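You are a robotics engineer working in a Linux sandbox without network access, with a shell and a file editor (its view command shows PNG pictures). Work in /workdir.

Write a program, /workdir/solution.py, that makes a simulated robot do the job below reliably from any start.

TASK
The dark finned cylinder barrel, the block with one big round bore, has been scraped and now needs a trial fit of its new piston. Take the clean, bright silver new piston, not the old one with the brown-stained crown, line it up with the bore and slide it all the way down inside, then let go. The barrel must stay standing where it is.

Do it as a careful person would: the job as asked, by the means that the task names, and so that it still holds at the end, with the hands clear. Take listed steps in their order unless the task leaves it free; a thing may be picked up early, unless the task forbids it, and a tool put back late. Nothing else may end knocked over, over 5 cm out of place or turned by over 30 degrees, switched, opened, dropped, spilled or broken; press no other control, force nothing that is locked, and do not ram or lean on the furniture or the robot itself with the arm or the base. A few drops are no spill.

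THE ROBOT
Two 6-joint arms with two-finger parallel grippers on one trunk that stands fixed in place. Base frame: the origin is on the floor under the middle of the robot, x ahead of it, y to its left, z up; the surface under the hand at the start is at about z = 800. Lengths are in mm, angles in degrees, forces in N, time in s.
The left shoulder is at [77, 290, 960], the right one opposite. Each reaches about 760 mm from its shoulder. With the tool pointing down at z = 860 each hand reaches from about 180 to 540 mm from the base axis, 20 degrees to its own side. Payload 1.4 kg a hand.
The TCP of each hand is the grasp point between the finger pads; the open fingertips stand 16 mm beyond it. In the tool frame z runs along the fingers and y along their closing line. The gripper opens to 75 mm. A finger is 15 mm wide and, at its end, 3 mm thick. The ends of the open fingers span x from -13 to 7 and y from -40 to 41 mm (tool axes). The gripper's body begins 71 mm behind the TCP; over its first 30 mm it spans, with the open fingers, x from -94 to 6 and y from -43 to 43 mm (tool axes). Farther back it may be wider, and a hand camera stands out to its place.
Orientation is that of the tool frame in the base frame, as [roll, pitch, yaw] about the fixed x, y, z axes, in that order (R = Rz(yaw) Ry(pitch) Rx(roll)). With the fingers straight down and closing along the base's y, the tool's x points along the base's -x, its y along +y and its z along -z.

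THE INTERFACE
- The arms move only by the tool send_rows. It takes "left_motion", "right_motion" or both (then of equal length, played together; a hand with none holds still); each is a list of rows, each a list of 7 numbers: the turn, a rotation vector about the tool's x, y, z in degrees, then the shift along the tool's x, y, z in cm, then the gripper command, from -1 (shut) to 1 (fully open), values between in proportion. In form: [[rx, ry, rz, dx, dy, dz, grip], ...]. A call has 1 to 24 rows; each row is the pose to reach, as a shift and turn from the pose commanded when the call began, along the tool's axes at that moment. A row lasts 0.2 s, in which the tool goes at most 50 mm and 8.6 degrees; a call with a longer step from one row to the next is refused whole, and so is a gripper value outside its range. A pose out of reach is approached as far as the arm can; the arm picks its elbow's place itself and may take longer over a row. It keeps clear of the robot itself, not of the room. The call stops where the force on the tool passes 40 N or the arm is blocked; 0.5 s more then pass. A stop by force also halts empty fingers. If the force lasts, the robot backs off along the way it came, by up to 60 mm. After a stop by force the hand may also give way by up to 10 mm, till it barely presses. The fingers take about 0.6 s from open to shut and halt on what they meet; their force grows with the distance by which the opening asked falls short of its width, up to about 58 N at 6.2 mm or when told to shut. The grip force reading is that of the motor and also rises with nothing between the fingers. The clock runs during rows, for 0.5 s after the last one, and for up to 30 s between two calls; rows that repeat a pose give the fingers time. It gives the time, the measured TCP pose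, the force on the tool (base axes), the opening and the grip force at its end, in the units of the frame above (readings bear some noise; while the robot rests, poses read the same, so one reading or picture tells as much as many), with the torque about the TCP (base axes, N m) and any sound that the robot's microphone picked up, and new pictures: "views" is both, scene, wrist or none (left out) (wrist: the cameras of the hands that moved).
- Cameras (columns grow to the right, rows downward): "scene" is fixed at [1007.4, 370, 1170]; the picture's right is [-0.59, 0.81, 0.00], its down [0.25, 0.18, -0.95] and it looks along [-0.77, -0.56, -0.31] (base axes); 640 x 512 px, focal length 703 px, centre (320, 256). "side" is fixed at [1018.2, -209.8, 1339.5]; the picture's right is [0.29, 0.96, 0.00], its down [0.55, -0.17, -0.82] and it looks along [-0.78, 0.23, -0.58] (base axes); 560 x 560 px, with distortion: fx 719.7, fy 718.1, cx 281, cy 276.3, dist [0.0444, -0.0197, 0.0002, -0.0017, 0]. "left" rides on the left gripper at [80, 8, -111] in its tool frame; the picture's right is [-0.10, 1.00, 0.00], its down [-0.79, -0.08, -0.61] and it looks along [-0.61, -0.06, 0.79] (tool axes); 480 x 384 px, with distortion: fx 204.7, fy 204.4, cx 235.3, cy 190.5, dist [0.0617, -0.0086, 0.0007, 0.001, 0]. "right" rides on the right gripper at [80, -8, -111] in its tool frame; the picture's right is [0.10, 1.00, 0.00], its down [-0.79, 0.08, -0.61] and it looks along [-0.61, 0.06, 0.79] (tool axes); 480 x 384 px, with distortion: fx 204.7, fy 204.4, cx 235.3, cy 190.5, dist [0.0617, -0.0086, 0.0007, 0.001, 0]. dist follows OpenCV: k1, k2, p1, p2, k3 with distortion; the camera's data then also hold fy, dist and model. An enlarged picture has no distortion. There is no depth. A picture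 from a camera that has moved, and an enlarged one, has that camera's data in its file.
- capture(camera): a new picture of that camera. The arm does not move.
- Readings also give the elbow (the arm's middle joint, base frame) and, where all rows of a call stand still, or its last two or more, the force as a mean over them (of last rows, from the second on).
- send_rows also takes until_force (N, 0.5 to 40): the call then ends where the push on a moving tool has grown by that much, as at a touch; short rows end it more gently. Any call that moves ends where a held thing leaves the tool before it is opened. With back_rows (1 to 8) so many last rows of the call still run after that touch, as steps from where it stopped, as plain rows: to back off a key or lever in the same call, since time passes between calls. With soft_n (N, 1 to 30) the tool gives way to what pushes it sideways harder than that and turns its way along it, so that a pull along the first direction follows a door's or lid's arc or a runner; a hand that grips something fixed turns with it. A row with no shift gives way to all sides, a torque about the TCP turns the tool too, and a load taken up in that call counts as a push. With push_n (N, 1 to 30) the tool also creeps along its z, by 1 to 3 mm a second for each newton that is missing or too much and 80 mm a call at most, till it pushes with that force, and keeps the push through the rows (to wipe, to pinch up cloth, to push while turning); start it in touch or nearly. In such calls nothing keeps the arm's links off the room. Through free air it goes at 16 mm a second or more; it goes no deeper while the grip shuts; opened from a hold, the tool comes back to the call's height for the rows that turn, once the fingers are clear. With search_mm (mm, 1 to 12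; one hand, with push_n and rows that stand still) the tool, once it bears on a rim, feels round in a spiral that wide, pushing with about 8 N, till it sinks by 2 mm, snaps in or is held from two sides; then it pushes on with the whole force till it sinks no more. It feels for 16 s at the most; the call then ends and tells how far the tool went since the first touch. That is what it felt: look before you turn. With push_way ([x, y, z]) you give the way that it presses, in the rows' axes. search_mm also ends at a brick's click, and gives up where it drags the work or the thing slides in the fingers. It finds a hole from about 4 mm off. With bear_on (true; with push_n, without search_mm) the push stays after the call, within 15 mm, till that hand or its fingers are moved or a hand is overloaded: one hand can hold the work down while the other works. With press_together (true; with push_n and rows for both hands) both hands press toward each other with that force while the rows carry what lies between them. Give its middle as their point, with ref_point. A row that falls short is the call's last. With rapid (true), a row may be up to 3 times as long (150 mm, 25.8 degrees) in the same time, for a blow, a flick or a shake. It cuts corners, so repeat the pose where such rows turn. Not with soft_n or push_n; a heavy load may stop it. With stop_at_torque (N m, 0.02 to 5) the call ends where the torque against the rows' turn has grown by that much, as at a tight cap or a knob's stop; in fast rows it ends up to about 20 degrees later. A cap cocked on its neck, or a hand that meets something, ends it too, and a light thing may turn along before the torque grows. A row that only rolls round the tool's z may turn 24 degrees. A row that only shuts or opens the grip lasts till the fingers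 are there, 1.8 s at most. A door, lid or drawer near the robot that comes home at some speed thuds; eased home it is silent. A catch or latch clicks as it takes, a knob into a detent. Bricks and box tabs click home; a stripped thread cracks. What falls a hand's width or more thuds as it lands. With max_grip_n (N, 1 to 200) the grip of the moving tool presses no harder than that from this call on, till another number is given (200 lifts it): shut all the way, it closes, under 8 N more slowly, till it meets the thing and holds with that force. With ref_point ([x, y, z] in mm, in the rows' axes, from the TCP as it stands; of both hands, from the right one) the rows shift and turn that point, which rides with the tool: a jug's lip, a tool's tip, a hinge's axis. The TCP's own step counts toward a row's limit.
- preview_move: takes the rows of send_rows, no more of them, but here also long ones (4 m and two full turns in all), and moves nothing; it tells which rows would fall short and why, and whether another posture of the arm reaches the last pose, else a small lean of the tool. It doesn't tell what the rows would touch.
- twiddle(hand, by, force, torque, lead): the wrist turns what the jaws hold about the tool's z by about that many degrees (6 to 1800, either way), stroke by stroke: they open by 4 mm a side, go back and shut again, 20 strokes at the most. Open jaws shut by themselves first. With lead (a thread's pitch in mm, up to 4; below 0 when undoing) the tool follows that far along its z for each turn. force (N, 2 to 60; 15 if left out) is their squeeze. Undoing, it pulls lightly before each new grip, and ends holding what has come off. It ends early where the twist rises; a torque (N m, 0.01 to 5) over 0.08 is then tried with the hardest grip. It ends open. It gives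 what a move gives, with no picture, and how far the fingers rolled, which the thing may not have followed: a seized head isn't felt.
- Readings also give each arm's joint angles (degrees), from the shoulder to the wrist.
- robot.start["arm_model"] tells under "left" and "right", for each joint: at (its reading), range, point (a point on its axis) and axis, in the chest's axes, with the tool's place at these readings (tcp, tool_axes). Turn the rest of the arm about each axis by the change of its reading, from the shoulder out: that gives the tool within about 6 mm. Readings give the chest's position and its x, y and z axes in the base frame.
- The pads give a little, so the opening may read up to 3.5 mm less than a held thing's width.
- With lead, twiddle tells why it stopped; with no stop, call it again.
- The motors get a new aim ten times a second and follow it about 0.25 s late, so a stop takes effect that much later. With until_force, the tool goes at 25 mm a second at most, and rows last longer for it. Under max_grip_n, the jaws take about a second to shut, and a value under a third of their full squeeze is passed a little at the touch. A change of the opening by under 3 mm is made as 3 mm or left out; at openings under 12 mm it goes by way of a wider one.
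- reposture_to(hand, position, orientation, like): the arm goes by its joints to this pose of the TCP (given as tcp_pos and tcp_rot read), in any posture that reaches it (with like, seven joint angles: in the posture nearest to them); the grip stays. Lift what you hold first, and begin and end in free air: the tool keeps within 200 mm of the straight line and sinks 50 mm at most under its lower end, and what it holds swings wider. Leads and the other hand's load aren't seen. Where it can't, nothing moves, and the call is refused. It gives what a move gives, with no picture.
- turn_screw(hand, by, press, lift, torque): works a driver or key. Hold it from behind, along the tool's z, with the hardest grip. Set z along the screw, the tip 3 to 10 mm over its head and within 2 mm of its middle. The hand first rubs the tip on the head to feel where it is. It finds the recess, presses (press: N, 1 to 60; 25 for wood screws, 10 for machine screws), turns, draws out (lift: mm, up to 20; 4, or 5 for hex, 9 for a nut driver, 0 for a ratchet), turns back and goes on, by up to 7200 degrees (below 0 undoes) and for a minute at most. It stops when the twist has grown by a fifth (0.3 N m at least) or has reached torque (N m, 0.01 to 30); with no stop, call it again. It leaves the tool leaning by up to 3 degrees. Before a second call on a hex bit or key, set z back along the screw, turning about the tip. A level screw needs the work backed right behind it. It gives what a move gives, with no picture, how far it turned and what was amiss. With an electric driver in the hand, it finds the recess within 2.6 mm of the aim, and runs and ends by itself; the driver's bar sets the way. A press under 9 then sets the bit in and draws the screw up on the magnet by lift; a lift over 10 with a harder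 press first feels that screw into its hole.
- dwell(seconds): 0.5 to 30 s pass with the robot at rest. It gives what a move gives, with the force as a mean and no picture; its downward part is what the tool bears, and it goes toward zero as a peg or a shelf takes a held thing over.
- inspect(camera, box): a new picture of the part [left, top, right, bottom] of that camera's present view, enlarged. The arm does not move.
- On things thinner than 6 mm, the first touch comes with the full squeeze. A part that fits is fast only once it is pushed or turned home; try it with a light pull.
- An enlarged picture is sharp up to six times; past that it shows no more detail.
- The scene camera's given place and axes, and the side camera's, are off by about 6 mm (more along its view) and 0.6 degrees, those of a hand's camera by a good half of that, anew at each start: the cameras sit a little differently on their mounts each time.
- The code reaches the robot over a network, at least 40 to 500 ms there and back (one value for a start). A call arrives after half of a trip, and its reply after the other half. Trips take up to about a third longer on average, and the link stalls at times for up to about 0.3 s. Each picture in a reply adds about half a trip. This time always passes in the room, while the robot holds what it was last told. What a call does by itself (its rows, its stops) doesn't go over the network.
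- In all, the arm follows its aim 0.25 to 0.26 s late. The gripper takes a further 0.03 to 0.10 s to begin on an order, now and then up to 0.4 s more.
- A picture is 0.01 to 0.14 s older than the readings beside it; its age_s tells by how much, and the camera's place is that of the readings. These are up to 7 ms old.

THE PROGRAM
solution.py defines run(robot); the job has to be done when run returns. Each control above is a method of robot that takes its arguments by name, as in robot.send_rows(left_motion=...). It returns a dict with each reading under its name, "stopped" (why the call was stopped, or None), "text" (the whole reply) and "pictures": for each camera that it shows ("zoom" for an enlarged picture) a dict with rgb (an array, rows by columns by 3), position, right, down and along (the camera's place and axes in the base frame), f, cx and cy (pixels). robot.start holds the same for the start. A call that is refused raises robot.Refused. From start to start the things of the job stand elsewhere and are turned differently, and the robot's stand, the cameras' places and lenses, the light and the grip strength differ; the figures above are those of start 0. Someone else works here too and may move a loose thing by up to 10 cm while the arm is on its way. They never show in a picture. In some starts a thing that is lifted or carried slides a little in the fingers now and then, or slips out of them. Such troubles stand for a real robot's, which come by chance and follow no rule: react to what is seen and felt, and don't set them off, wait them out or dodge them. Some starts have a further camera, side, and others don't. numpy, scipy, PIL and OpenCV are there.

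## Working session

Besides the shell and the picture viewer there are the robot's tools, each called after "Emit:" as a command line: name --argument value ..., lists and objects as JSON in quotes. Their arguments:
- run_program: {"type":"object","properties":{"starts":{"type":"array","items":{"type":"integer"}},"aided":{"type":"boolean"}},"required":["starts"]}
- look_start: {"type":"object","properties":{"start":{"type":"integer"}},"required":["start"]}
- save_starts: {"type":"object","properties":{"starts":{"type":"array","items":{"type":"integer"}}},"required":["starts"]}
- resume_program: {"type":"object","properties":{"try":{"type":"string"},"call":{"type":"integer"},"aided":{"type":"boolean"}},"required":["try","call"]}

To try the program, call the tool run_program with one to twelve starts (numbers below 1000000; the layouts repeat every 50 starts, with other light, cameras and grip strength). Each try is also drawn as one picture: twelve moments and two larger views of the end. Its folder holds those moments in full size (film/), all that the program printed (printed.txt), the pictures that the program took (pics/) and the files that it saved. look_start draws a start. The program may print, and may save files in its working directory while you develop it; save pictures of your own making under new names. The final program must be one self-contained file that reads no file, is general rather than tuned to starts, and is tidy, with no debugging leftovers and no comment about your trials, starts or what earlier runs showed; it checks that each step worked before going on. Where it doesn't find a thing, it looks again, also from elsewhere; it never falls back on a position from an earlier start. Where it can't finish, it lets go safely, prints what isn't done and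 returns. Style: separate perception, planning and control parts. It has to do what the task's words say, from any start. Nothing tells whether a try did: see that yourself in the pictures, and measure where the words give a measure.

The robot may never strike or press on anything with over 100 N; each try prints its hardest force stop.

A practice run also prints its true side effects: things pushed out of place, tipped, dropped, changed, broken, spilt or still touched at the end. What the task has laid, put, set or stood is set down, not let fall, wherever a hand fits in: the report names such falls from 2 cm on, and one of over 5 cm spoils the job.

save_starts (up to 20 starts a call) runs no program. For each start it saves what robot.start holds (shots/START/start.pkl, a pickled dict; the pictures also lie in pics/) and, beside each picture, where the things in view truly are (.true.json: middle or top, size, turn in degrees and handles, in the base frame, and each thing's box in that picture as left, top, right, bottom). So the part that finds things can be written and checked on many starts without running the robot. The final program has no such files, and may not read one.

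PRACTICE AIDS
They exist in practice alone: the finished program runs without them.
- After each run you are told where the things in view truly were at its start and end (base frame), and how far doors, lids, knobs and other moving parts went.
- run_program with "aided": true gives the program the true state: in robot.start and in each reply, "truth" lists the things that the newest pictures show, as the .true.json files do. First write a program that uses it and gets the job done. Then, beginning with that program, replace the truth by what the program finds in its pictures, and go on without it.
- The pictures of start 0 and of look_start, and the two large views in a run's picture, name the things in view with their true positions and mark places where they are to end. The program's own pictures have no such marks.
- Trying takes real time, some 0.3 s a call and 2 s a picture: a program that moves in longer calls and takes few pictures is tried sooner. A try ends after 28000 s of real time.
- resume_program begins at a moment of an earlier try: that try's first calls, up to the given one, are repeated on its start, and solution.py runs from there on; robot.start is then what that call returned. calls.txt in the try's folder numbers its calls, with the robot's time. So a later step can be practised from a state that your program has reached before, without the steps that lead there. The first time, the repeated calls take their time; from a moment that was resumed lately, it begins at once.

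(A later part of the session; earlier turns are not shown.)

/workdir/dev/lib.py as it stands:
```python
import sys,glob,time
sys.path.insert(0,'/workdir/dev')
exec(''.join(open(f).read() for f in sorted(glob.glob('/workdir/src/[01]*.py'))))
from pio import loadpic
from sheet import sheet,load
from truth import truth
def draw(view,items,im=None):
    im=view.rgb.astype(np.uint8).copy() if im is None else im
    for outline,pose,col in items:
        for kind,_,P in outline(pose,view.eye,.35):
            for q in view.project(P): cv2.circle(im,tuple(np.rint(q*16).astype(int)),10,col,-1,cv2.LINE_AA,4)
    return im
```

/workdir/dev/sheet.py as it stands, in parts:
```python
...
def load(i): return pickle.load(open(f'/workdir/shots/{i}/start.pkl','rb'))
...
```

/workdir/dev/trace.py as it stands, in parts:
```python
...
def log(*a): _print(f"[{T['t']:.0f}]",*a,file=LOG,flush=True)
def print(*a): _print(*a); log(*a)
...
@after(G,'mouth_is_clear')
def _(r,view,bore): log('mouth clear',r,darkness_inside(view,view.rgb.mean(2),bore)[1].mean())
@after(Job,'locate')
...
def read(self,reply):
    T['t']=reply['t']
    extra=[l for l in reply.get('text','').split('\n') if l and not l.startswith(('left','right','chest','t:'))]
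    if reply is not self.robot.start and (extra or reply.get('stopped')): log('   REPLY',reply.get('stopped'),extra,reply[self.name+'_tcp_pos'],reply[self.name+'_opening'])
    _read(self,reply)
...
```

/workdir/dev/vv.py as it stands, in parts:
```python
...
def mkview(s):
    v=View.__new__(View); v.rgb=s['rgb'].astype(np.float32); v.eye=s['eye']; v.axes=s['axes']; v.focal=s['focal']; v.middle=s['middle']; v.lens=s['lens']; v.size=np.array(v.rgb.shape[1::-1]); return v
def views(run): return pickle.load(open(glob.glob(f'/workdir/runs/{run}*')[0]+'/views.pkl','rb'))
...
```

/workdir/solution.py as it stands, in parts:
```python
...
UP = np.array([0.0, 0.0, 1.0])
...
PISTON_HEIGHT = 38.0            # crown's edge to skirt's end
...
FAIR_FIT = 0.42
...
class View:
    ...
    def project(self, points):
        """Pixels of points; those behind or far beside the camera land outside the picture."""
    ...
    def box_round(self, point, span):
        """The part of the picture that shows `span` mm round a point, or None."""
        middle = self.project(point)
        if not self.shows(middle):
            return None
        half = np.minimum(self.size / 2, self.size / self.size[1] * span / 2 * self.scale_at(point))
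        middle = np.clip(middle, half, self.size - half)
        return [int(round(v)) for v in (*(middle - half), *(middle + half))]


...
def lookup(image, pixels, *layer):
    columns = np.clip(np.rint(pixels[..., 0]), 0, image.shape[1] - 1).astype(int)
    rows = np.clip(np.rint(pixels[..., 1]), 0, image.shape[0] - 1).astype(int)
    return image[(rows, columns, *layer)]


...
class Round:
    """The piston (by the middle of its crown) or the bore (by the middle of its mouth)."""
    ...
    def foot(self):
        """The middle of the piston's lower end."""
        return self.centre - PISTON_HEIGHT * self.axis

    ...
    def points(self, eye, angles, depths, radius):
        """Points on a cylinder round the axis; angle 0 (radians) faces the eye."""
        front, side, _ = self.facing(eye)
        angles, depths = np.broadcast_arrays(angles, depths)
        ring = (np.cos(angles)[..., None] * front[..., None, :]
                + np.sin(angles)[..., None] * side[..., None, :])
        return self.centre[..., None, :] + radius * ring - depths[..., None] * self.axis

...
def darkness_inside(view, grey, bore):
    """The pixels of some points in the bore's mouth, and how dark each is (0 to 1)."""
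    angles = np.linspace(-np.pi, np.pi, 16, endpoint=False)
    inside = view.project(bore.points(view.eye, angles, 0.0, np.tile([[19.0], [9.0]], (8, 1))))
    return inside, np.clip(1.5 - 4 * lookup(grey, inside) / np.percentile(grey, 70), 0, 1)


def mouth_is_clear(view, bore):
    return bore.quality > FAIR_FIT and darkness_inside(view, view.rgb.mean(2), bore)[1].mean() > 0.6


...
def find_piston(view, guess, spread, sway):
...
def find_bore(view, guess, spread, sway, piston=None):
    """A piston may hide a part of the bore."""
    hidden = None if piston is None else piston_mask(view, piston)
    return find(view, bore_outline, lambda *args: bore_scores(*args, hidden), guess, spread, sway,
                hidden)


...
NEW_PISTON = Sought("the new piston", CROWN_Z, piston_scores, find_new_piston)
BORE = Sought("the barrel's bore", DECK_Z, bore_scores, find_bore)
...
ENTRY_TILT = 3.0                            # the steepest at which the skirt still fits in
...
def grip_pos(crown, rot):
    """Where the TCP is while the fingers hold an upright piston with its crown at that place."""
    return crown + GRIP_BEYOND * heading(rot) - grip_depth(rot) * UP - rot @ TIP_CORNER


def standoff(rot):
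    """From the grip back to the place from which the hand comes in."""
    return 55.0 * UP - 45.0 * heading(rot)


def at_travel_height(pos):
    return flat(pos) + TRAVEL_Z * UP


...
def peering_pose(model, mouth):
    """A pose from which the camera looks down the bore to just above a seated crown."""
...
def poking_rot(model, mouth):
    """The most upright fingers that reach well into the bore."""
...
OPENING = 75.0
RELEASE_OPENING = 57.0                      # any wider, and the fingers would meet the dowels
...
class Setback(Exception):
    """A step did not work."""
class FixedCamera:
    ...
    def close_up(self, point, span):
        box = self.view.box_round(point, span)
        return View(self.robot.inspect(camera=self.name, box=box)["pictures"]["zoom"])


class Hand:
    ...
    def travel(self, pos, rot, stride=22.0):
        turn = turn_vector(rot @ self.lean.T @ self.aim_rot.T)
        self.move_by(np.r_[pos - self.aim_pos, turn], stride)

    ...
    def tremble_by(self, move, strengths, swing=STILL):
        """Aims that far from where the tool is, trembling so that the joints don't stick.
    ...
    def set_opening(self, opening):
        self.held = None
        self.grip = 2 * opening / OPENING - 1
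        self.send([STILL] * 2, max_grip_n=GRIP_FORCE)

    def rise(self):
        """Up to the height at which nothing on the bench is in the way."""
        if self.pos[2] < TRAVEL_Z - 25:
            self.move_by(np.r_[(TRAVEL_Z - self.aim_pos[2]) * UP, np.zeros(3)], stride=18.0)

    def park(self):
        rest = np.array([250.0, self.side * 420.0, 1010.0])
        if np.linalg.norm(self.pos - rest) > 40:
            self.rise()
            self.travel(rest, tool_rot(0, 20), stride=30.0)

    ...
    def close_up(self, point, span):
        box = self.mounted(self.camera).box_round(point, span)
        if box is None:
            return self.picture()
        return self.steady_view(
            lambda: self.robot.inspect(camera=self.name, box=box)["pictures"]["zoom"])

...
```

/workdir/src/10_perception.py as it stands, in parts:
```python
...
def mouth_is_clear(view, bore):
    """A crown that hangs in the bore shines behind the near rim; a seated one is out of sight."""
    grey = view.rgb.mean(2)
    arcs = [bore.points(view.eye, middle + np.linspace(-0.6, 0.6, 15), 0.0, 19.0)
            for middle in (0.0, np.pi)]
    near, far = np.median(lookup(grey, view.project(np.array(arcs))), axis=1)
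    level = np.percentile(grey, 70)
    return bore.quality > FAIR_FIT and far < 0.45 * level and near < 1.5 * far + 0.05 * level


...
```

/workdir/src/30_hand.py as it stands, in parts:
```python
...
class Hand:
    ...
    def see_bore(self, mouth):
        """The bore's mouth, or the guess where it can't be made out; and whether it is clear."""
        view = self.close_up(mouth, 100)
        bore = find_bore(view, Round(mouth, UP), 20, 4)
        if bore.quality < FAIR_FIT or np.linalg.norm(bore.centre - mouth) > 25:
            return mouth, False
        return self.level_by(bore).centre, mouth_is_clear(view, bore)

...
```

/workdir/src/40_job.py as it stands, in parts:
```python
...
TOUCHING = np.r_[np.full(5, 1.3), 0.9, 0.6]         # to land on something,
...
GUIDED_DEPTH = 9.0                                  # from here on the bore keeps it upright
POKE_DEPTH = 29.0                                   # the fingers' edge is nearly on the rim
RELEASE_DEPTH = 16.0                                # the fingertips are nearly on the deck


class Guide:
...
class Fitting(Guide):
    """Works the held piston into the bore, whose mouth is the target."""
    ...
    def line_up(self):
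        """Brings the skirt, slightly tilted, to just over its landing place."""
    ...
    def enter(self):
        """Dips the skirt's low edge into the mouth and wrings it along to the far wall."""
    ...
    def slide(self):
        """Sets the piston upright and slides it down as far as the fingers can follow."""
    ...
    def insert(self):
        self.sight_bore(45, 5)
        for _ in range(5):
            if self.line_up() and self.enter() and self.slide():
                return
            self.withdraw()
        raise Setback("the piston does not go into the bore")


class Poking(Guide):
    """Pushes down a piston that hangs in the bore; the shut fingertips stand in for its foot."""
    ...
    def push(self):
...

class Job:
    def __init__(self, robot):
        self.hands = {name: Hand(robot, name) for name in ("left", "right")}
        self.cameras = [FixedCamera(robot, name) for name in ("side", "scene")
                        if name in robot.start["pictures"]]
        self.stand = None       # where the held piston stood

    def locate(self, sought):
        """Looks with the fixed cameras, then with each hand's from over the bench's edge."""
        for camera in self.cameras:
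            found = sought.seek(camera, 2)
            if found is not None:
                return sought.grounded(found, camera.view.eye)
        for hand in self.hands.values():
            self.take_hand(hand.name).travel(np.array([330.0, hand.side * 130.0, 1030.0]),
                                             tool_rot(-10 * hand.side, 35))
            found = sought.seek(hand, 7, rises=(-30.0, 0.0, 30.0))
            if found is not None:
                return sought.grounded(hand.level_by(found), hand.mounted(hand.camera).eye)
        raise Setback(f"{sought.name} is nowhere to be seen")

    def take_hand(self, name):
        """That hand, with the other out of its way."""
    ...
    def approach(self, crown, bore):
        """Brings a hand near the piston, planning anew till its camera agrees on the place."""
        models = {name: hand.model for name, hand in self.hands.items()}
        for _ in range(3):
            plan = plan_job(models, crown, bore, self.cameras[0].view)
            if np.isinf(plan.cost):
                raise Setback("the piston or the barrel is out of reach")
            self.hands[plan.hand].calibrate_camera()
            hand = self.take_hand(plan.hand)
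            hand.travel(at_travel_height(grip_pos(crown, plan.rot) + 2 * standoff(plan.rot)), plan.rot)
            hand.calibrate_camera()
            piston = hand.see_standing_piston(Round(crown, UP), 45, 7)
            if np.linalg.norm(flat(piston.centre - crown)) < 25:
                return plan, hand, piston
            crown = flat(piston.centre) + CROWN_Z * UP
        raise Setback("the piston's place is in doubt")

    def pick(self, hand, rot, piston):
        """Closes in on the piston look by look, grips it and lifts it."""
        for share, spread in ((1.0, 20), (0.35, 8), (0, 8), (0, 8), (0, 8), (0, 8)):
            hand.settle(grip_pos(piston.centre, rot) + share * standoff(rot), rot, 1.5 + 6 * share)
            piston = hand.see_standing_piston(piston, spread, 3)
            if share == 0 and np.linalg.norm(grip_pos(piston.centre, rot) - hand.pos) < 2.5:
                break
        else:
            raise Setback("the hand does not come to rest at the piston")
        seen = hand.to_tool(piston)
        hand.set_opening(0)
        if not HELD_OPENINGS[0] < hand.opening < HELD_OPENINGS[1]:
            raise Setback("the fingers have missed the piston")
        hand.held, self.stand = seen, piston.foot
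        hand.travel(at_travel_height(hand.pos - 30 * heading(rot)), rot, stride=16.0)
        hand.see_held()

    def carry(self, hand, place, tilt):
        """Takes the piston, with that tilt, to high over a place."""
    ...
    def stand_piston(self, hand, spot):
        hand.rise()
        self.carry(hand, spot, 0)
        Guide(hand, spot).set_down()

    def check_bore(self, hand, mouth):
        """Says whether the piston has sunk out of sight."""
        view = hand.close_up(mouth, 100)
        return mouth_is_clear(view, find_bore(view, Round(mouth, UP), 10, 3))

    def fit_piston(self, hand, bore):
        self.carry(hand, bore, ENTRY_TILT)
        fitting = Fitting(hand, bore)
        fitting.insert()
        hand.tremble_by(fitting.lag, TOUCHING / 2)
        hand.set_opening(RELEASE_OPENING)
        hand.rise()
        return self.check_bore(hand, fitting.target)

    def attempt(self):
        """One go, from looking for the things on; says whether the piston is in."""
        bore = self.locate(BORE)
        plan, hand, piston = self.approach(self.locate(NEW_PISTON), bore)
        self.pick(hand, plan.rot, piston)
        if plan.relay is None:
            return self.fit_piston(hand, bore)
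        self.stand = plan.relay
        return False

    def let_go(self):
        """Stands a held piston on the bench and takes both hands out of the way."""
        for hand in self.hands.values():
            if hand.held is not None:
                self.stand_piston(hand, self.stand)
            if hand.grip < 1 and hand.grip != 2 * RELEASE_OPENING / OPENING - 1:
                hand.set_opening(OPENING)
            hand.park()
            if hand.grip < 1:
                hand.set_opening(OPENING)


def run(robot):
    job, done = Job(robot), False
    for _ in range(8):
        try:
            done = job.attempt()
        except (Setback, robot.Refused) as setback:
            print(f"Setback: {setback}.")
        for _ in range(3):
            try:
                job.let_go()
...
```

```bash
cd /workdir && python - <<'EOF'
p='src/40_job.py'; s=open(p).read()
s=s.replace('''POKE_DEPTH = 29.0                                   # the fingers' edge is nearly on the rim
RELEASE_DEPTH = 16.0                                # the fingertips are nearly on the deck
''','''RELEASE_DEPTH = 16.0                                # the fingertips are nearly on the deck
POKE_DEPTH = 29.0                                   # the fingers' edge is nearly on the rim
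''')
s=s.replace('''            if self.line_up() and self.enter() and self.slide():
                return
''','''            if self.line_up() and self.enter() and self.slide():
                self.hand.tremble_by(self.lag, TOUCHING / 2)
                return
''')
s=s.replace('''class Job:
    def __init__(self, robot):
        self.hands''','''class Job:
    """The steps of the job. A step says whether it has worked, or raises a Setback."""

    def __init__(self, robot):
        self.mishaps = (Setback, robot.Refused)
        self.hands''')
s=s.replace('''        self.stand = None       # where the held piston stood
''','''        self.stand = None       # where a held piston can be stood on the bench
        self.fitting = None
''')
s=s.replace('''            hand.travel(at_travel_height(grip_pos(crown, plan.rot) + 2 * standoff(plan.rot)), plan.rot)
''','''            lookout = at_travel_height(grip_pos(crown, plan.rot) + 2 * standoff(plan.rot))
            hand.travel(lookout, plan.rot)
''')
s=s.replace('''            raise Setback("the fingers have missed the piston")
        hand.held, self.stand = seen, piston.foot
''','''            hand.set_opening(OPENING)
            raise Setback("the fingers have missed the piston")
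        hand.held = seen
''')
s=s[:s.index('    def check_bore')]+'''    def fit_piston(self, hand, bore):
        """Slides the piston in and lets go. If it slips onto the deck, takes it up again."""
        for _ in range(3):
            self.carry(hand, bore, ENTRY_TILT)
            self.fitting, rot = Fitting(hand, bore), hand.rot
            try:
                self.fitting.insert()
            except Slip as slip:
                print(f"Setback: {slip}.")
            else:
                hand.set_opening(RELEASE_OPENING)
                return True
            hand.rise()
            hand.set_opening(OPENING)
            if hand.see_bore(self.fitting.target)[1]:
                return self.locate(NEW_PISTON) is None
            piston = Round(self.fitting.target + PISTON_HEIGHT * UP, UP)
            piston = find_piston(hand.close_up(piston.foot, 140), piston, 25, 7)
            if piston.quality < FAIR_FIT or piston.foot[2] < self.fitting.target[2] - GUIDED_DEPTH:
                return True
            self.pick(hand, rot, piston)
        return False

    def put_in(self):
        """One go at taking the new piston to the bore, from looking for the two on."""
        bore, crown = self.locate(BORE), self.locate(NEW_PISTON)
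        if bore is None or crown is None:
            raise Setback(f"{(BORE if bore is None else NEW_PISTON).name} is nowhere to be seen")
        plan, hand, piston = self.approach(crown, bore)
        self.stand = piston.foot if plan.relay is None else plan.relay
        self.pick(hand, plan.rot, piston)
        return plan.relay is None and self.fit_piston(hand, bore)

    def see_home(self):
        """Looks down the bore, and pushes the piston on if it hangs there."""
        hand, mouth = self.fitting.hand, self.fitting.target
        hand.rise()
        hand.travel(*peering_pose(hand.model, mouth))
        mouth, clear = hand.see_bore(mouth)
        if not clear:
            hand.set_opening(0)
            hand.travel(at_travel_height(mouth), poking_rot(hand.model, mouth))
            Poking(hand, hand.see_bore(mouth)[0]).push()
        return clear

    def let_go(self):
        """Stands a held piston on the bench and takes both hands out of the way."""
        for hand in self.hands.values():
            if hand.held is not None:
                self.stand_piston(hand, self.stand)
                hand.set_opening(OPENING)
            hand.park()
            if hand.grip < 1:
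                hand.set_opening(OPENING)
        return True

    def works(self, step):
        try:
            return step()
        except self.mishaps as mishap:
            print(f"Setback: {mishap}.")
            return False

    def clear_hands(self):
        return any(self.works(self.let_go) for _ in range(3))


def run(robot):
    job = Job(robot)
    for _ in range(8):
        if job.works(job.put_in):
            break
        job.clear_hands()
    else:
        print("Not done: the new piston is not in the bore.")
        return
    home = any(job.works(job.see_home) for _ in range(4))
    clear = job.clear_hands()
    if not home:
        print("Not done: the new piston has not been seen to go all the way down the bore.")
    if not clear:
        print("Not done: the hands are not clear.")
    if home and clear:
        print("Done: the new piston is down in the bore, and the hands are clear.")
'''
s=s.replace('''        """Looks with the fixed cameras, then with each hand's from over the bench's edge."""''','''        """Looks with the fixed cameras, then with each hand's from over the bench's edge."""''')
s=s.replace('''        raise Setback(f"{sought.name} is nowhere to be seen")

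    def take_hand''','''        return None

    def take_hand''')
open(p,'w').write(s)
p='dev/trace.py'; s=open(p).read()
s=s.replace("log('mouth clear',r,darkness_inside(view,view.rgb.mean(2),bore)[1].mean())","log('mouth clear',r,np.median(lookup(view.rgb.mean(2),view.project(np.array([bore.points(view.eye,m+np.linspace(-.6,.6,15),0.,19.) for m in(0,np.pi)]))),axis=1),np.percentile(view.rgb.mean(2),70))")
open(p,'w').write(s)
EOF
cat src/*.py dev/trace.py > solution.py; python -m pyflakes solution.py; cat src/*.py | awk 'length>100' ; cat > dev/t18.py <<'EOF'
exec(open('/workdir/dev/vv.py').read().split("if __name__")[0])
items=[(f,k) for f in ['044_start3'] for k in (0,1,2)]+[(f'040_start{n}',-1) for n in(3,0,5,6,8,11,12,1,4)]
for f,k in items:
    s=pickle.load(open(f'/workdir/runs/{f}/views.pkl','rb'))[k]; v=mkview(s); b=Round(*s['bore'])
    print(f,k,mouth_is_clear(v,b),[round(find_bore(v,Round(b.centre+d,UP),20,4).quality,2) for d in np.array([[10,8,5],[-10,5,-8],[5,-12,10],[-8,-8,8.]])])
EOF
python dev/t18.py
```

```text
044_start3 0 False [0.59, 0.58, 0.58, 0.58]
044_start3 1 False [0.59, 0.58, 0.59, 0.58]
044_start3 2 True [0.81, 0.81, 0.81, 0.81]
040_start3 -1 True [0.79, 0.78, 0.79, 0.77]
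040_start0 -1 True [0.76, 0.76, 0.75, 0.73]
040_start5 -1 True [0.8, 0.8, 0.79, 0.77]
040_start6 -1 True [0.85, 0.84, 0.83, 0.82]
040_start8 -1 True [0.79, 0.78, 0.78, 0.76]
040_start11 -1 True [0.78, 0.76, 0.77, 0.75]
040_start12 -1 True [0.75, 0.73, 0.73, 0.73]
040_start1 -1 True [0.83, 0.82, 0.83, 0.82]
040_start4 -1 True [0.85, 0.85, 0.86, 0.85]
python3.13: No module named pyflakes
```

```bash
cd /workdir && sed -i 's/middle + np.linspace(-0.6, 0.6, 15), 0.0, 19.0)/middle + np.linspace(-0.55, 0.55, 15), 0.0, 20.0)/' src/10_perception.py && python dev/t18.py | cut -c1-24 && cat src/*.py dev/trace.py > solution.py
```

```text
044_start3 0 False [0.59
044_start3 1 False [0.59
044_start3 2 True [0.81,
040_start3 -1 True [0.79
040_start0 -1 True [0.76
040_start5 -1 True [0.8,
040_start6 -1 True [0.85
040_start8 -1 True [0.79
040_start11 -1 True [0.7
040_start12 -1 True [0.7
040_start1 -1 True [0.83
040_start4 -1 True [0.85
```

Emit:
run_program --starts '[3,13,14,15,16,17,18,19,23,24,25,26]'

```text
start 3: the program ran to its end; ended at 157 s after 77 calls; force stops 0; side effects: none; picture: runs/045_start3/film.png
truly, at the start (base frame, mm): new piston middle [467.0, -11.0, 820.0], turned 73.0 degrees; cylinder bore top [494.0, 133.0, 800.0], turned 77.0 degrees; dowel pin middle [495.0, 169.0, 888.0], turned 47.0 degrees; dowel pin middle [493.0, 97.0, 888.0], turned 47.0 degrees; cylinder barrel middle [488.0, 141.0, 844.0], turned 47.0 degrees
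truly, at the end (base frame, mm): new piston middle [494.0, 133.0, 820.0], turned 89.0 degrees; cylinder bore top [494.0, 133.0, 800.0], turned 77.0 degrees; dowel pin middle [495.0, 169.0, 888.0], turned 47.0 degrees; cylinder barrel middle [488.0, 141.0, 844.0], turned 47.0 degrees; dowel pin middle [493.0, 97.0, 888.0], turned 47.0 degrees
Setback: the piston is not where it was seen.
Done: the new piston is down in the bore, and the hands are clear.

start 13: the program ran to its end; ended at 89 s after 49 calls; force stops 0; side effects: none; picture: runs/045_start13/film.png
truly, at the start (base frame, mm): new piston middle [475.0, -213.0, 820.0], turned -75.0 degrees; cylinder bore top [539.0, 5.0, 800.0], turned -50.0 degrees; dowel pin middle [511.0, 27.0, 888.0], turned -80.0 degrees; cylinder barrel middle [549.0, 5.0, 844.0], turned -80.0 degrees; dowel pin middle [567.0, -17.0, 888.0], turned -80.0 degrees
truly, at the end (base frame, mm): new piston middle [539.0, 5.0, 820.0], turned -53.0 degrees; cylinder bore top [539.0, 5.0, 800.0], turned -50.0 degrees
Setback: the piston is not where it was seen.
Done: the new piston is down in the bore, and the hands are clear.

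start 14: the program ran to its end; ended at 94 s after 44 calls; force stops 0; side effects: none; picture: runs/045_start14/film.png
truly, at the start (base frame, mm): new piston middle [490.0, -33.0, 820.0], turned -122.0 degrees; dowel pin middle [464.0, 84.0, 888.0], turned -33.0 degrees; cylinder barrel middle [506.0, 97.0, 844.0], turned -33.0 degrees; dowel pin middle [534.0, 95.0, 888.0], turned -33.0 degrees
truly, at the end (base frame, mm): new piston middle [499.0, 90.0, 820.0], turned -113.0 degrees; cylinder bore top [499.0, 90.0, 800.0], turned -3.0 degrees; dowel pin middle [464.0, 84.0, 888.0], turned -33.0 degrees; cylinder barrel middle [506.0, 97.0, 844.0], turned -33.0 degrees; dowel pin middle [534.0, 95.0, 888.0], turned -33.0 degrees
Done: the new piston is down in the bore, and the hands are clear.

start 15: the program ran to its end; ended at 108 s after 48 calls; force stops 0; side effects: none; picture: runs/045_start15/film.png
truly, at the start (base frame, mm): new piston middle [529.0, -110.0, 820.0], turned -112.0 degrees; dowel pin middle [575.0, 183.0, 888.0], turned -88.0 degrees; cylinder barrel middle [610.0, 156.0, 844.0], turned -88.0 degrees; dowel pin middle [625.0, 132.0, 888.0], turned -88.0 degrees
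truly, at the end (base frame, mm): new piston middle [600.0, 158.0, 820.0], turned -92.0 degrees; cylinder bore top [600.0, 158.0, 800.0], turned -58.0 degrees; large spanner middle [600.0, 525.0, 804.0], turned 144.0 degrees; dowel pin middle [575.0, 183.0, 888.0], turned -88.0 degrees; engine bracket middle [605.0, 548.0, 802.0], turned 144.0 degrees; pressure plate middle [634.0, 445.0, 812.0], turned -90.0 degrees; medium spanner middle [592.0, 597.0, 803.0], turned 136.0 degrees
Setback: the piston is not where it was seen.
Done: the new piston is down in the bore, and the hands are clear.

start 16: the program ran to its end; ended at 79 s after 44 calls; force stops 0; side effects: none; picture: runs/045_start16/film.png
truly, at the start (base frame, mm): new piston middle [539.0, -99.0, 820.0], turned 73.0 degrees; cylinder bore top [557.0, 138.0, 800.0], turned -134.0 degrees; dowel pin middle [538.0, 107.0, 888.0], turned -164.0 degrees; cylinder barrel middle [558.0, 128.0, 844.0], turned -164.0 degrees; dowel pin middle [576.0, 169.0, 888.0], turned -164.0 degrees; air filter box middle [684.0, 338.0, 843.0], turned -90.0 degrees
truly, at the end (base frame, mm): new piston middle [557.0, 138.0, 820.0], turned 95.0 degrees; cylinder bore top [557.0, 138.0, 800.0], turned -134.0 degrees; large spanner middle [600.0, 525.0, 804.0], turned 144.0 degrees; dowel pin middle [576.0, 169.0, 888.0], turned -164.0 degrees; engine bracket middle [605.0, 548.0, 802.0], turned 144.0 degrees; pressure plate middle [634.0, 445.0, 812.0], turned -90.0 degrees; medium spanner middle [592.0, 598.0, 803.0], turned 136.0 degrees; dowel pin middle [538.0, 108.0, 888.0], turned -164.0 degrees; cylinder barrel middle [558.0, 128.0, 844.0], turned -164.0 degrees
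Done: the new piston is down in the bore, and the hands are clear.

start 17: the program ran to its end; ended at 85 s after 42 calls; force stops 0; side effects: none; picture: runs/045_start17/film.png
truly, at the start (base frame, mm): new piston middle [445.0, -14.0, 820.0], turned 16.0 degrees; cylinder bore top [589.0, 51.0, 800.0], turned 41.0 degrees; dowel pin middle [568.0, 22.0, 888.0], turned 11.0 degrees; dowel pin middle [610.0, 80.0, 888.0], turned 11.0 degrees; cylinder barrel middle [589.0, 61.0, 844.0], turned 11.0 degrees
truly, at the end (base frame, mm): new piston middle [589.0, 51.0, 820.0], turned 30.0 degrees; cylinder bore top [589.0, 51.0, 800.0], turned 41.0 degrees
Done: the new piston is down in the bore, and the hands are clear.

start 18: the program ran to its end; ended at 107 s after 50 calls; force stops 0; side effects: none; picture: runs/045_start18/film.png
truly, at the start (base frame, mm): new piston middle [483.0, -91.0, 820.0], turned -143.0 degrees; cylinder bore top [626.0, 132.0, 800.0], turned -98.0 degrees; dowel pin middle [623.0, 168.0, 888.0], turned -128.0 degrees; dowel pin middle [629.0, 96.0, 888.0], turned -128.0 degrees; cylinder barrel middle [632.0, 124.0, 844.0], turned -128.0 degrees
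truly, at the end (base frame, mm): new piston middle [626.0, 132.0, 820.0], turned -118.0 degrees; cylinder bore top [626.0, 132.0, 800.0], turned -98.0 degrees
Done: the new piston is down in the bore, and the hands are clear.

start 19: the program ran to its end; ended at 144 s after 64 calls; force stops 0; side effects: none; picture: runs/045_start19/film.png
truly, at the start (base frame, mm): new piston middle [621.0, -102.0, 820.0], turned 7.0 degrees; dowel pin middle [579.0, 98.0, 888.0], turned -162.0 degrees; cylinder barrel middle [598.0, 119.0, 844.0], turned -162.0 degrees; dowel pin middle [615.0, 160.0, 888.0], turned -162.0 degrees
truly, at the end (base frame, mm): new piston middle [597.0, 129.0, 820.0], turned 26.0 degrees; cylinder bore top [597.0, 129.0, 800.0], turned -132.0 degrees
Done: the new piston is down in the bore, and the hands are clear.

start 23: the program ran to its end; ended at 142 s after 73 calls; force stops 0; side effects: none; picture: runs/045_start23/film.png
truly, at the start (base frame, mm): new piston middle [608.0, -133.0, 820.0], turned -131.0 degrees; dowel pin middle [536.0, 173.0, 888.0], turned 36.0 degrees; cylinder barrel middle [540.0, 217.0, 844.0], turned 36.0 degrees; dowel pin middle [552.0, 243.0, 888.0], turned 36.0 degrees
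truly, at the end (base frame, mm): new piston middle [544.0, 208.0, 820.0], turned -94.0 degrees; cylinder bore top [544.0, 208.0, 800.0], turned 66.0 degrees; dowel pin middle [552.0, 243.0, 888.0], turned 36.0 degrees; cylinder barrel middle [540.0, 217.0, 844.0], turned 36.0 degrees; dowel pin middle [536.0, 173.0, 888.0], turned 35.0 degrees
Done: the new piston is down in the bore, and the hands are clear.

start 24: the program ran to its end; ended at 262 s after 161 calls; force stops 0; side effects: none; picture: runs/045_start24/film.png
truly, at the start (base frame, mm): new piston middle [719.0, -67.0, 820.0], turned 18.0 degrees; dowel pin middle [623.0, 104.0, 888.0], turned -99.0 degrees; cylinder barrel middle [652.0, 70.0, 844.0], turned -99.0 degrees; dowel pin middle [663.0, 44.0, 888.0], turned -99.0 degrees
truly, at the end (base frame, mm): new piston middle [643.0, 74.0, 820.0], turned 42.0 degrees; cylinder bore top [643.0, 74.0, 800.0], turned -69.0 degrees
Setback: the piston has slipped out of the fingers.
Setback: the piston has slipped out of the fingers.
Done: the new piston is down in the bore, and the hands are clear.

start 25: the program ran to its end; ended at 108 s after 50 calls; force stops 0; side effects: none; picture: runs/045_start25/film.png
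truly, at the start (base frame, mm): new piston middle [718.0, -50.0, 820.0], turned -115.0 degrees; cylinder bore top [490.0, 131.0, 800.0], turned 177.0 degrees; dowel pin middle [455.0, 125.0, 888.0], turned 147.0 degrees; cylinder barrel middle [483.0, 124.0, 844.0], turned 147.0 degrees; dowel pin middle [525.0, 136.0, 888.0], turned 147.0 degrees
truly, at the end (base frame, mm): new piston middle [490.0, 131.0, 820.0], turned -93.0 degrees; cylinder bore top [490.0, 131.0, 800.0], turned 176.0 degrees; dowel pin middle [455.0, 126.0, 888.0], turned 146.0 degrees; cylinder barrel middle [483.0, 124.0, 844.0], turned 146.0 degrees; dowel pin middle [526.0, 136.0, 888.0], turned 146.0 degrees
Done: the new piston is down in the bore, and the hands are clear.

start 26: the program ran to its end; ended at 98 s after 49 calls; force stops 0; side effects: none; picture: runs/045_start26/film.png
truly, at the start (base frame, mm): new piston middle [684.0, -51.0, 820.0], turned -45.0 degrees; dowel pin middle [606.0, 29.0, 888.0], turned 5.0 degrees; cylinder barrel middle [631.0, 66.0, 844.0], turned 5.0 degrees; dowel pin middle [654.0, 82.0, 888.0], turned 5.0 degrees
truly, at the end (base frame, mm): new piston middle [630.0, 56.0, 820.0], turned -61.0 degrees; cylinder bore top [630.0, 56.0, 800.0], turned 35.0 degrees
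Done: the new piston is down in the bore, and the hands are clear.
```

```bash
cd /workdir; for n in 3 13 14 15 16 17 18 19 23 24 25 26; do echo "== $n"; grep -E "PLAN|mouth clear|REPLY|Setback" runs/045_start$n/log.txt | cut -c1-200; grep -c MOVE runs/045_start$n/log.txt; done
```

```text
== 3
[0] PLAN Plan(hand='right', tilt=np.float64(54.0), azimuth=np.float64(35.50693417841337), cost=np.float64(10.734147109625066), relay=None) [472.12  -5.9  838.  ] [499.48 136.62 888.  ] 0.2s
[16] Setback: the piston is not where it was seen.
[24] PLAN Plan(hand='left', tilt=np.float64(46.0), azimuth=np.float64(-46.281909338672506), cost=np.float64(0.0), relay=None) [428.16 -84.76 838.  ] [499.46 136.63 888.  ] 0.1s
[102] mouth clear False [231.33  16.33] 144.33333
[107] mouth clear False [243.    17.33] 145.0
[152] mouth clear True [13.   11.67] 141.66667
26
== 13
[0] PLAN Plan(hand='right', tilt=np.float64(46.0), azimuth=np.float64(12.230916388162242), cost=np.float64(1.632960328592704), relay=None) [ 481.91 -208.64  838.  ] [545.69   9.07 888.  ] 0.1s
[16] Setback: the piston is not where it was seen.
[23] PLAN Plan(hand='right', tilt=np.float64(46.0), azimuth=np.float64(6.7419951818405), cost=np.float64(1.6307710834213907), relay=None) [ 546.65 -242.57  838.  ] [545.66   9.08 888.  ] 0.1s
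[83] mouth clear True [11.33 19.  ] 114.0
9
== 14
[0] PLAN Plan(hand='right', tilt=np.float64(48.0), azimuth=np.float64(31.308091955604276), cost=np.float64(4.719863008398326), relay=None) [495.15 -35.38 838.  ] [504.66  86.92 888.  ] 0.1s
[87] mouth clear True [12.33 25.  ] 127.666664
12
== 15
[0] PLAN Plan(hand='left', tilt=np.float64(46.0), azimuth=np.float64(-41.56026291665291), cost=np.float64(1.5008116736234292), relay=None) [ 525.89 -113.12  838.  ] [597.44 154.95 888.  ] 0.2s
[19] Setback: the piston is not where it was seen.
[29] PLAN Plan(hand='left', tilt=np.float64(46.0), azimuth=np.float64(-33.451247460120236), cost=np.float64(0.00018485836860951738), relay=None) [546.3  -21.35 838.  ] [597.43 154.94 888.  ] 0.2s
[101] mouth clear True [11.67  7.67] 90.0
8
== 16
[0] PLAN Plan(hand='left', tilt=np.float64(48.0), azimuth=np.float64(-40.43959394641861), cost=np.float64(3.9937634313598087), relay=None) [ 542.17 -110.75  838.  ] [560.25 126.72 888.  ] 0.2s
[73] mouth clear True [15.33 13.67] 116.333336
9
== 17
[0] PLAN Plan(hand='left', tilt=np.float64(48.0), azimuth=np.float64(-39.5090806318346), cost=np.float64(4.006564801136738), relay=None) [445.81 -18.22 838.  ] [590.04  46.93 888.  ] 0.1s
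[78] mouth clear True [14.   13.33] 142.33333
8
== 18
[0] PLAN Plan(hand='left', tilt=np.float64(50.0), azimuth=np.float64(-42.69821803108456), cost=np.float64(5.297490628897645), relay=None) [485.27 -92.35 838.  ] [629.05 131.69 888.  ] 0.2s
[100] mouth clear True [10.33  8.67] 95.666664
13
== 19
[0] PLAN Plan(hand='left', tilt=np.float64(58.0), azimuth=np.float64(-36.00578519646166), cost=np.float64(20.04841871515035), relay=None) [ 615.77 -103.98  838.  ] [592.72 126.5  888.  ] 0.5s
[137] mouth clear True [16.33 12.  ] 123.0
14
== 23
[0] PLAN Plan(hand='right', tilt=np.float64(46.0), azimuth=np.float64(16.894644289147024), cost=np.float64(20.0), relay=array([520.,   0., 800.])) [ 603.66 -134.84  838.  ] [539.37 207.   888.  ] 0.4s
[66] PLAN Plan(hand='left', tilt=np.float64(46.0), azimuth=np.float64(-33.15718799420348), cost=np.float64(0.0), relay=None) [515.38   2.46 838.  ] [539.44 207.01 888.  ] 0.2s
[136] mouth clear True [8.67 8.  ] 104.333336
14
== 24
[0] PLAN Plan(hand='right', tilt=np.float64(60.0), azimuth=np.float64(19.94328282381551), cost=np.float64(64.63063593620392), relay=array([480.,   0., 800.])) [721.57 -59.84 838.  ] [646.03  81.6  888
[48]    REPLY stopped in row 8 (right hand): the held thing left the tool; the commanded pose is now the measured one ['stopped in row 8 (right hand): the held thing left the tool; the commanded pose 
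[48] Setback: the piston has slipped out of the fingers.
[56] PLAN Plan(hand='right', tilt=np.float64(58.0), azimuth=np.float64(17.21360324808725), cost=np.float64(54.105360454701284), relay=array([480.,   0., 800.])) [719.52 -95.57 838.  ] [646.03  81.6  8
[102]    REPLY stopped in row 10 (right hand): the held thing left the tool; the commanded pose is now the measured one ['stopped in row 10 (right hand): the held thing left the tool; the commanded po
[102] Setback: the piston has slipped out of the fingers.
[108] PLAN Plan(hand='right', tilt=np.float64(54.0), azimuth=np.float64(17.285136644766833), cost=np.float64(43.0007651874808), relay=array([480.,   0., 800.])) [ 690.32 -103.75  838.  ] [646.03  81.6
[177] PLAN Plan(hand='left', tilt=np.float64(56.0), azimuth=np.float64(-34.5238990248166), cost=np.float64(12.005845903724563), relay=None) [485.48   7.44 838.  ] [646.03  81.61 888.  ] 0.3s
[256] mouth clear True [14.33  9.67] 126.333336
13
== 25
[0] PLAN Plan(hand='right', tilt=np.float64(58.0), azimuth=np.float64(20.601483855717653), cost=np.float64(29.104176998442473), relay=None) [714.68 -53.75 838.  ] [488.07 127.1  888.  ] 1.1s
[102] mouth clear True [20.33 26.33] 161.66667
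12
== 26
[0] PLAN Plan(hand='right', tilt=np.float64(60.0), azimuth=np.float64(45.640243586266166), cost=np.float64(57.912944518927844), relay=None) [685.57 -51.76 838.  ] [631.74  55.46 888.  ] 1.3s
[91] mouth clear True [ 9.   16.67] 99.0
9
```

```bash
cd /workdir && cut -c1-170 runs/045_start24/log.txt
```

```text
[0]   bore#0 [645.7  81.  886.5] [-0.3 -0.1] q0.88 moved [-1.8 -1.5 -1.5] 0.0s
[0] LOCATED the barrel's bore [646.03  81.6  888.  ]
[0]   piston#1 [721.3 -60.6 836.3] [-0.2  0.1] q0.82 moved [-1.2 -0.6 -1.7] clean True 0.1s
[0] LOCATED the new piston [721.57 -59.84 838.  ]
[0] PLAN Plan(hand='right', tilt=np.float64(60.0), azimuth=np.float64(19.94328282381551), cost=np.float64(64.63063593620392), relay=array([480.,   0., 800.])) [721.57 -59
[0]   fingers [ 3.6  2.3 -3.4] 0.55
[19]   piston#2 [719.1 -65.4 839.2] [ 0.6 -1.7] q0.72 moved [-2.4 -5.5  1.2] clean True 0.2s
[19]   lean [ 0.9  0.  -1.6]
[27]   piston#3 [720.4 -67.9 839.9] [-0.1 -0.1] q0.72 moved [-0.1  1.4  0.5] clean True 0.1s
[27]   lean [ 1.   0.1 -1.6]
[34]   piston#4 [719.7 -67.6 840.6] [-0.4 -0.1] q0.57 moved [-0.7  0.4  0.7] clean True 1.4s
[34]   lean [ 1.   0.5 -1.6]
[42]   piston#5 [719.4 -64.9 840.3] [0.2 0. ] q0.55 moved [-0.1  2.7 -0.1] clean True 1.4s
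[42]   lean [ 1.   0.3 -1.7]
[45] opening 0 -> 49.2 at [712.7 -70.  838.8]
[48]    REPLY stopped in row 8 (right hand): the held thing left the tool; the commanded pose is now the measured one ['stopped in row 8 (right hand): the held thing left
[48] Setback: the piston has slipped out of the fingers.
[56] opening 75.0 -> 74.9 at [ 250.7 -419.4 1005.2]
[56]   bore#6 [645.7  81.  886.5] [-0.3 -0.1] q0.88 moved [-1.8 -1.5 -1.5] 0.0s
[56] LOCATED the barrel's bore [646.03  81.6  888.  ]
[56]   piston#7 [719.3 -96.3 836.3] [-0.2  0.2] q0.83 moved [-0.7 -1.3 -1.7] clean True 0.1s
[56] LOCATED the new piston [719.52 -95.57 838.  ]
[56] PLAN Plan(hand='right', tilt=np.float64(58.0), azimuth=np.float64(17.21360324808725), cost=np.float64(54.105360454701284), relay=array([480.,   0., 800.])) [719.52 -
[72]   piston#8 [ 717.3 -102.8  838.6] [0.3 0.3] q0.69 moved [-2.2 -7.2  0.6] clean True 1.2s
[72]   lean [ 0.9 -0.1 -1.5]
[81]   piston#9 [ 719.1 -102.8  840.9] [-0.4 -0.1] q0.71 moved [ 1.2 -0.6  1.8] clean True 0.1s
[81]   lean [ 0.9  0.4 -1.5]
[88]   piston#10 [ 718.1 -103.2  839.8] [0.1 0. ] q0.65 moved [-0.5 -0.4 -0.7] clean True 0.1s
[88]   lean [ 0.9  0.3 -1.5]
[96]   piston#11 [ 718.  -103.1  840.1] [ 0.1 -0.2] q0.59 moved [-0.1  0.1  0.2] clean True 0.1s
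[96]   lean [ 1.   0.2 -1.7]
[98] opening 0 -> 49.2 at [ 710.3 -107.3  834.9]
[102]    REPLY stopped in row 10 (right hand): the held thing left the tool; the commanded pose is now the measured one ['stopped in row 10 (right hand): the held thing l
[102] Setback: the piston has slipped out of the fingers.
[108] opening 75.0 -> 74.9 at [ 250.  -420.1 1007. ]
[108]   bore#12 [645.7  81.  886.5] [-0.3 -0.1] q0.88 moved [-1.8 -1.5 -1.5] 0.0s
[108] LOCATED the barrel's bore [646.03  81.6  888.  ]
[108]   piston#13 [ 690.  -104.7  836. ] [-0.2  0.2] q0.83 moved [ 0.   0.3 -2. ] clean True 0.1s
[108] LOCATED the new piston [ 690.32 -103.75  838.  ]
[108] PLAN Plan(hand='right', tilt=np.float64(54.0), azimuth=np.float64(17.285136644766833), cost=np.float64(43.0007651874808), relay=array([480.,   0., 800.])) [ 690.32 
[123]   piston#14 [ 688.  -110.8  838. ] [0.3 0.3] q0.73 moved [-2.3 -7.1 -0. ] clean True 1.2s
[123]   lean [ 0.8 -0.2 -1.5]
[130]   piston#15 [ 690.7 -111.3  839.4] [-0.2 -0. ] q0.73 moved [ 1.9 -1.2  0.8] clean True 0.1s
[130]   lean [ 0.8  0.  -1.5]
[138]   piston#16 [ 688.8 -111.1  839.6] [-0.2 -0.1] q0.72 moved [-1.8  0.2  0.3] clean True 0.1s
[138]   lean [ 0.9  0.2 -1.5]
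[144]   piston#17 [ 689.  -110.8  839.8] [-0. -0.] q0.61 moved [0.2 0.3 0.2] clean True 0.1s
[144]   lean [ 0.9  0.2 -1.6]
[147] opening 0 -> 49.2 at [ 684.1 -112.3  838.8]
[150]   piston#18 [ 659.1 -120.4  945.6] [3.1 0.9] q0.58 moved [-0.6 -0.5 -0.7] clean True 0.8s
[150]   piston#19 [ 659.2 -120.3  945.7] [3.2 0.9] q0.57 moved [-0.6 -0.5 -0.7] clean True 1.2s
[150]   held [-4.  -0.2  3.7] [-46.9  -0.2] q0.57 open 49.2
[162] MOVE to [ 0.  0. 20.] t0.0 F0.0 w0 -> [ 1.1  0.  25.9] [-0.6  0.1] bend 116
[166] MOVE to [0. 0. 8.] t0.0 F0.0 w0 -> [-2.7 -0.8  2.9] [0.6 0.1] bend 116
[168] MOVE to [ 0.   0.  -0.1] t0.0 F0.3 w0 -> [ 1.1 -0.   2.3] [-0.1 -0.1] bend 116
[169] opening 75.0 -> 74.9 at [477.6  -0.9 841.2]
[177]   bore#20 [645.7  81.  886.5] [-0.3 -0.1] q0.88 moved [-1.8 -1.5 -1.5] 0.0s
[177] LOCATED the barrel's bore [646.03  81.61 888.  ]
[177]   piston#21 [484.7   6.5 835.4] [-0.3  0.1] q0.80 moved [-2.8 -1.  -2.6] clean True 0.1s
[177] LOCATED the new piston [485.48   7.44 838.  ]
[177] PLAN Plan(hand='left', tilt=np.float64(56.0), azimuth=np.float64(-34.5238990248166), cost=np.float64(12.005845903724563), relay=None) [485.48   7.44 838.  ] [646.03
[177]   fingers [ 0.9  2.7 -2.6] 0.56
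[187]   piston#22 [483.6  -1.2 837. ] [1.3 1.3] q0.74 moved [-1.9 -8.7 -1. ] clean True 1.2s
[187]   lean [-1.  -0.3  1.5]
[191]   piston#23 [484.5  -1.8 837.6] [0.1 0.1] q0.78 moved [-1.9 -3.4  0.2] clean True 0.1s
[191]   lean [-1.1 -0.3  1.6]
[194]   piston#24 [483.4  -4.2 837.8] [ 0.1 -0. ] q0.66 moved [-1.2 -2.5  0.3] clean True 0.1s
[194]   lean [-1.1 -0.5  1.6]
[197]   piston#25 [482.1  -5.3 837.9] [-0.1 -0. ] q0.58 moved [-1.3 -1.1  0.1] clean True 0.1s
[197]   lean [-1.1 -0.4  1.5]
[199] opening 0 -> 49.2 at [478.6  -2.5 836.1]
[202]   piston#26 [453.4  15.9 950.6] [ 2.  -1.8] q0.54 moved [-1.1  1.7 -0.8] clean True 0.8s
[202]   piston#27 [453.3  15.9 950.7] [ 2.  -1.9] q0.55 moved [-1.1  1.6 -0.8] clean True 1.5s
[202]   held [-4.  -0.2  3. ] [-47.8  -0.4] q0.55 open 49.2
[212]   piston#28 [642.5  83.2 952.3] [2.3 0. ] q0.63 moved [-1.   0.4 -3.8] clean True 0.4s
[212]   held [-0.3 -0.1  4.5] [-46.3   0.6] q0.63 open 49.0
[212]   bore#29 [645.   71.  888.2] [ 0.1 -0.5] q0.75 moved [ -1.  -10.6   0.2] 0.0s
[212]   lean [-0.8 -0.7  1.2]
[216] MOVE to [-3.  0. 30.] t3.0 F0.0 w0 -> [-2.7 -0.1 32.7] [2.6 0.1] bend 55
[216]   piston#30 [644.1  70.5 959. ] [ 2.5 -1.1] q0.56 moved [ 0.2 -0.1  0.1] clean True 0.8s
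[216]   piston#31 [644.3  70.4 959. ] [ 2.6 -1.2] q0.55 moved [ 0.3 -0.1  0. ] clean True 1.5s
[216]   held [-0.6 -0.1  4.7] [-46.4   0.4] q0.55 open 49.0
[216]   bore#32 [644.2  70.6 888.9] [-0.2 -0. ] q0.81 moved [-1.   0.3  0.6] 0.0s
[216]   lean [-0.7 -0.5  1.1]
[222] MOVE to [-3.  0. 17.] t3.0 F0.0 w0 -> [-2.5 -0.1 17.2] [ 3.1 -0.2] bend 58
[222]   piston#33 [643.3  70.8 944.1] [ 3.  -1.4] q0.57 moved [-0.1  0.  -0.1] clean True 0.8s
[222]   piston#34 [643.3  70.8 944. ] [ 3.1 -1.4] q0.57 moved [-0.  -0.  -0.1] clean True 1.4s
[222]   held [-0.5 -0.2  4.7] [-46.6   0.3] q0.57 open 49.0
[222]   follow#35 [643.7  70.2 889.1] [-0. -0.] q0.78 moved [-0.3 -0.4  0.2]
[228] MOVE to [-3.  0.  9.] t3.0 F0.0 w0 -> [-3.6 -0.1  8.3] [3. 0.] bend 61
[228]   piston#36 [641.9  70.6 935.2] [ 2.8 -1. ] q0.58 moved [-0. -0.  0.] clean True 0.1s
[228]   held [-0.5 -0.2  4.7] [-46.5   0.4] q0.58 open 49.0
[228]   follow#37 [643.7  70.2 888.9] [-0. -0.] q0.70 moved [-0.  -0.1 -0.2]
[231] MOVE to [-3.  0.  0.] t3.2 F0.9 w0 -> [-3.9 -0.  -0.8] [3.6 0.1] bend 61
[235] MOVE to [2.5 0.  0. ] t2.3 F1.3 w4 -> [ 0.1 -1.5 -3.7] [3.  0.2] bend 61
[238] MOVE to [ 0.1 -1.5 -5.7] t0.0 F0.5 w0 -> [ 0.2 -1.7 -7.9] [ 0.1 -0.1] bend 69
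[240] MOVE to [ 0.2 -1.7 -9.9] t0.0 F0.5 w0 -> [ 0.3 -0.4 -9.8] [ 0.1 -0.1] bend 69
[243] MOVE to [  0.3  -0.4 -11.8] t0.0 F0.5 w0 -> [  0.4  -0.  -12.1] [ 0.1 -0.1] bend 69
[245] MOVE to [  0.4  -0.  -14.1] t0.0 F0.5 w0 -> [  0.3  -0.8 -13.7] [-0.1  0. ] bend 70
[248] MOVE to [  0.3  -0.8 -15.7] t0.0 F0.5 w0 -> [  0.5  -0.2 -15.3] [-0.2  0. ] bend 70
[252] opening 57.0 -> 57.1 at [640.7  70.7 914.8]
[256]   bore#38 [644.8  77.3 888.5] [-0.1 -0.6] q0.82 moved [ 1.1  7.1 -0.4] 0.0s
[256]   lean [-0.2 -0.7  0.7]
[256] mouth clear True [14.33  9.67] 126.333336
[262] opening 75.0 -> 74.9 at [ 251.6  421.4 1011.3]
[262] Done: the new piston is down in the bore, and the hands are clear.
```

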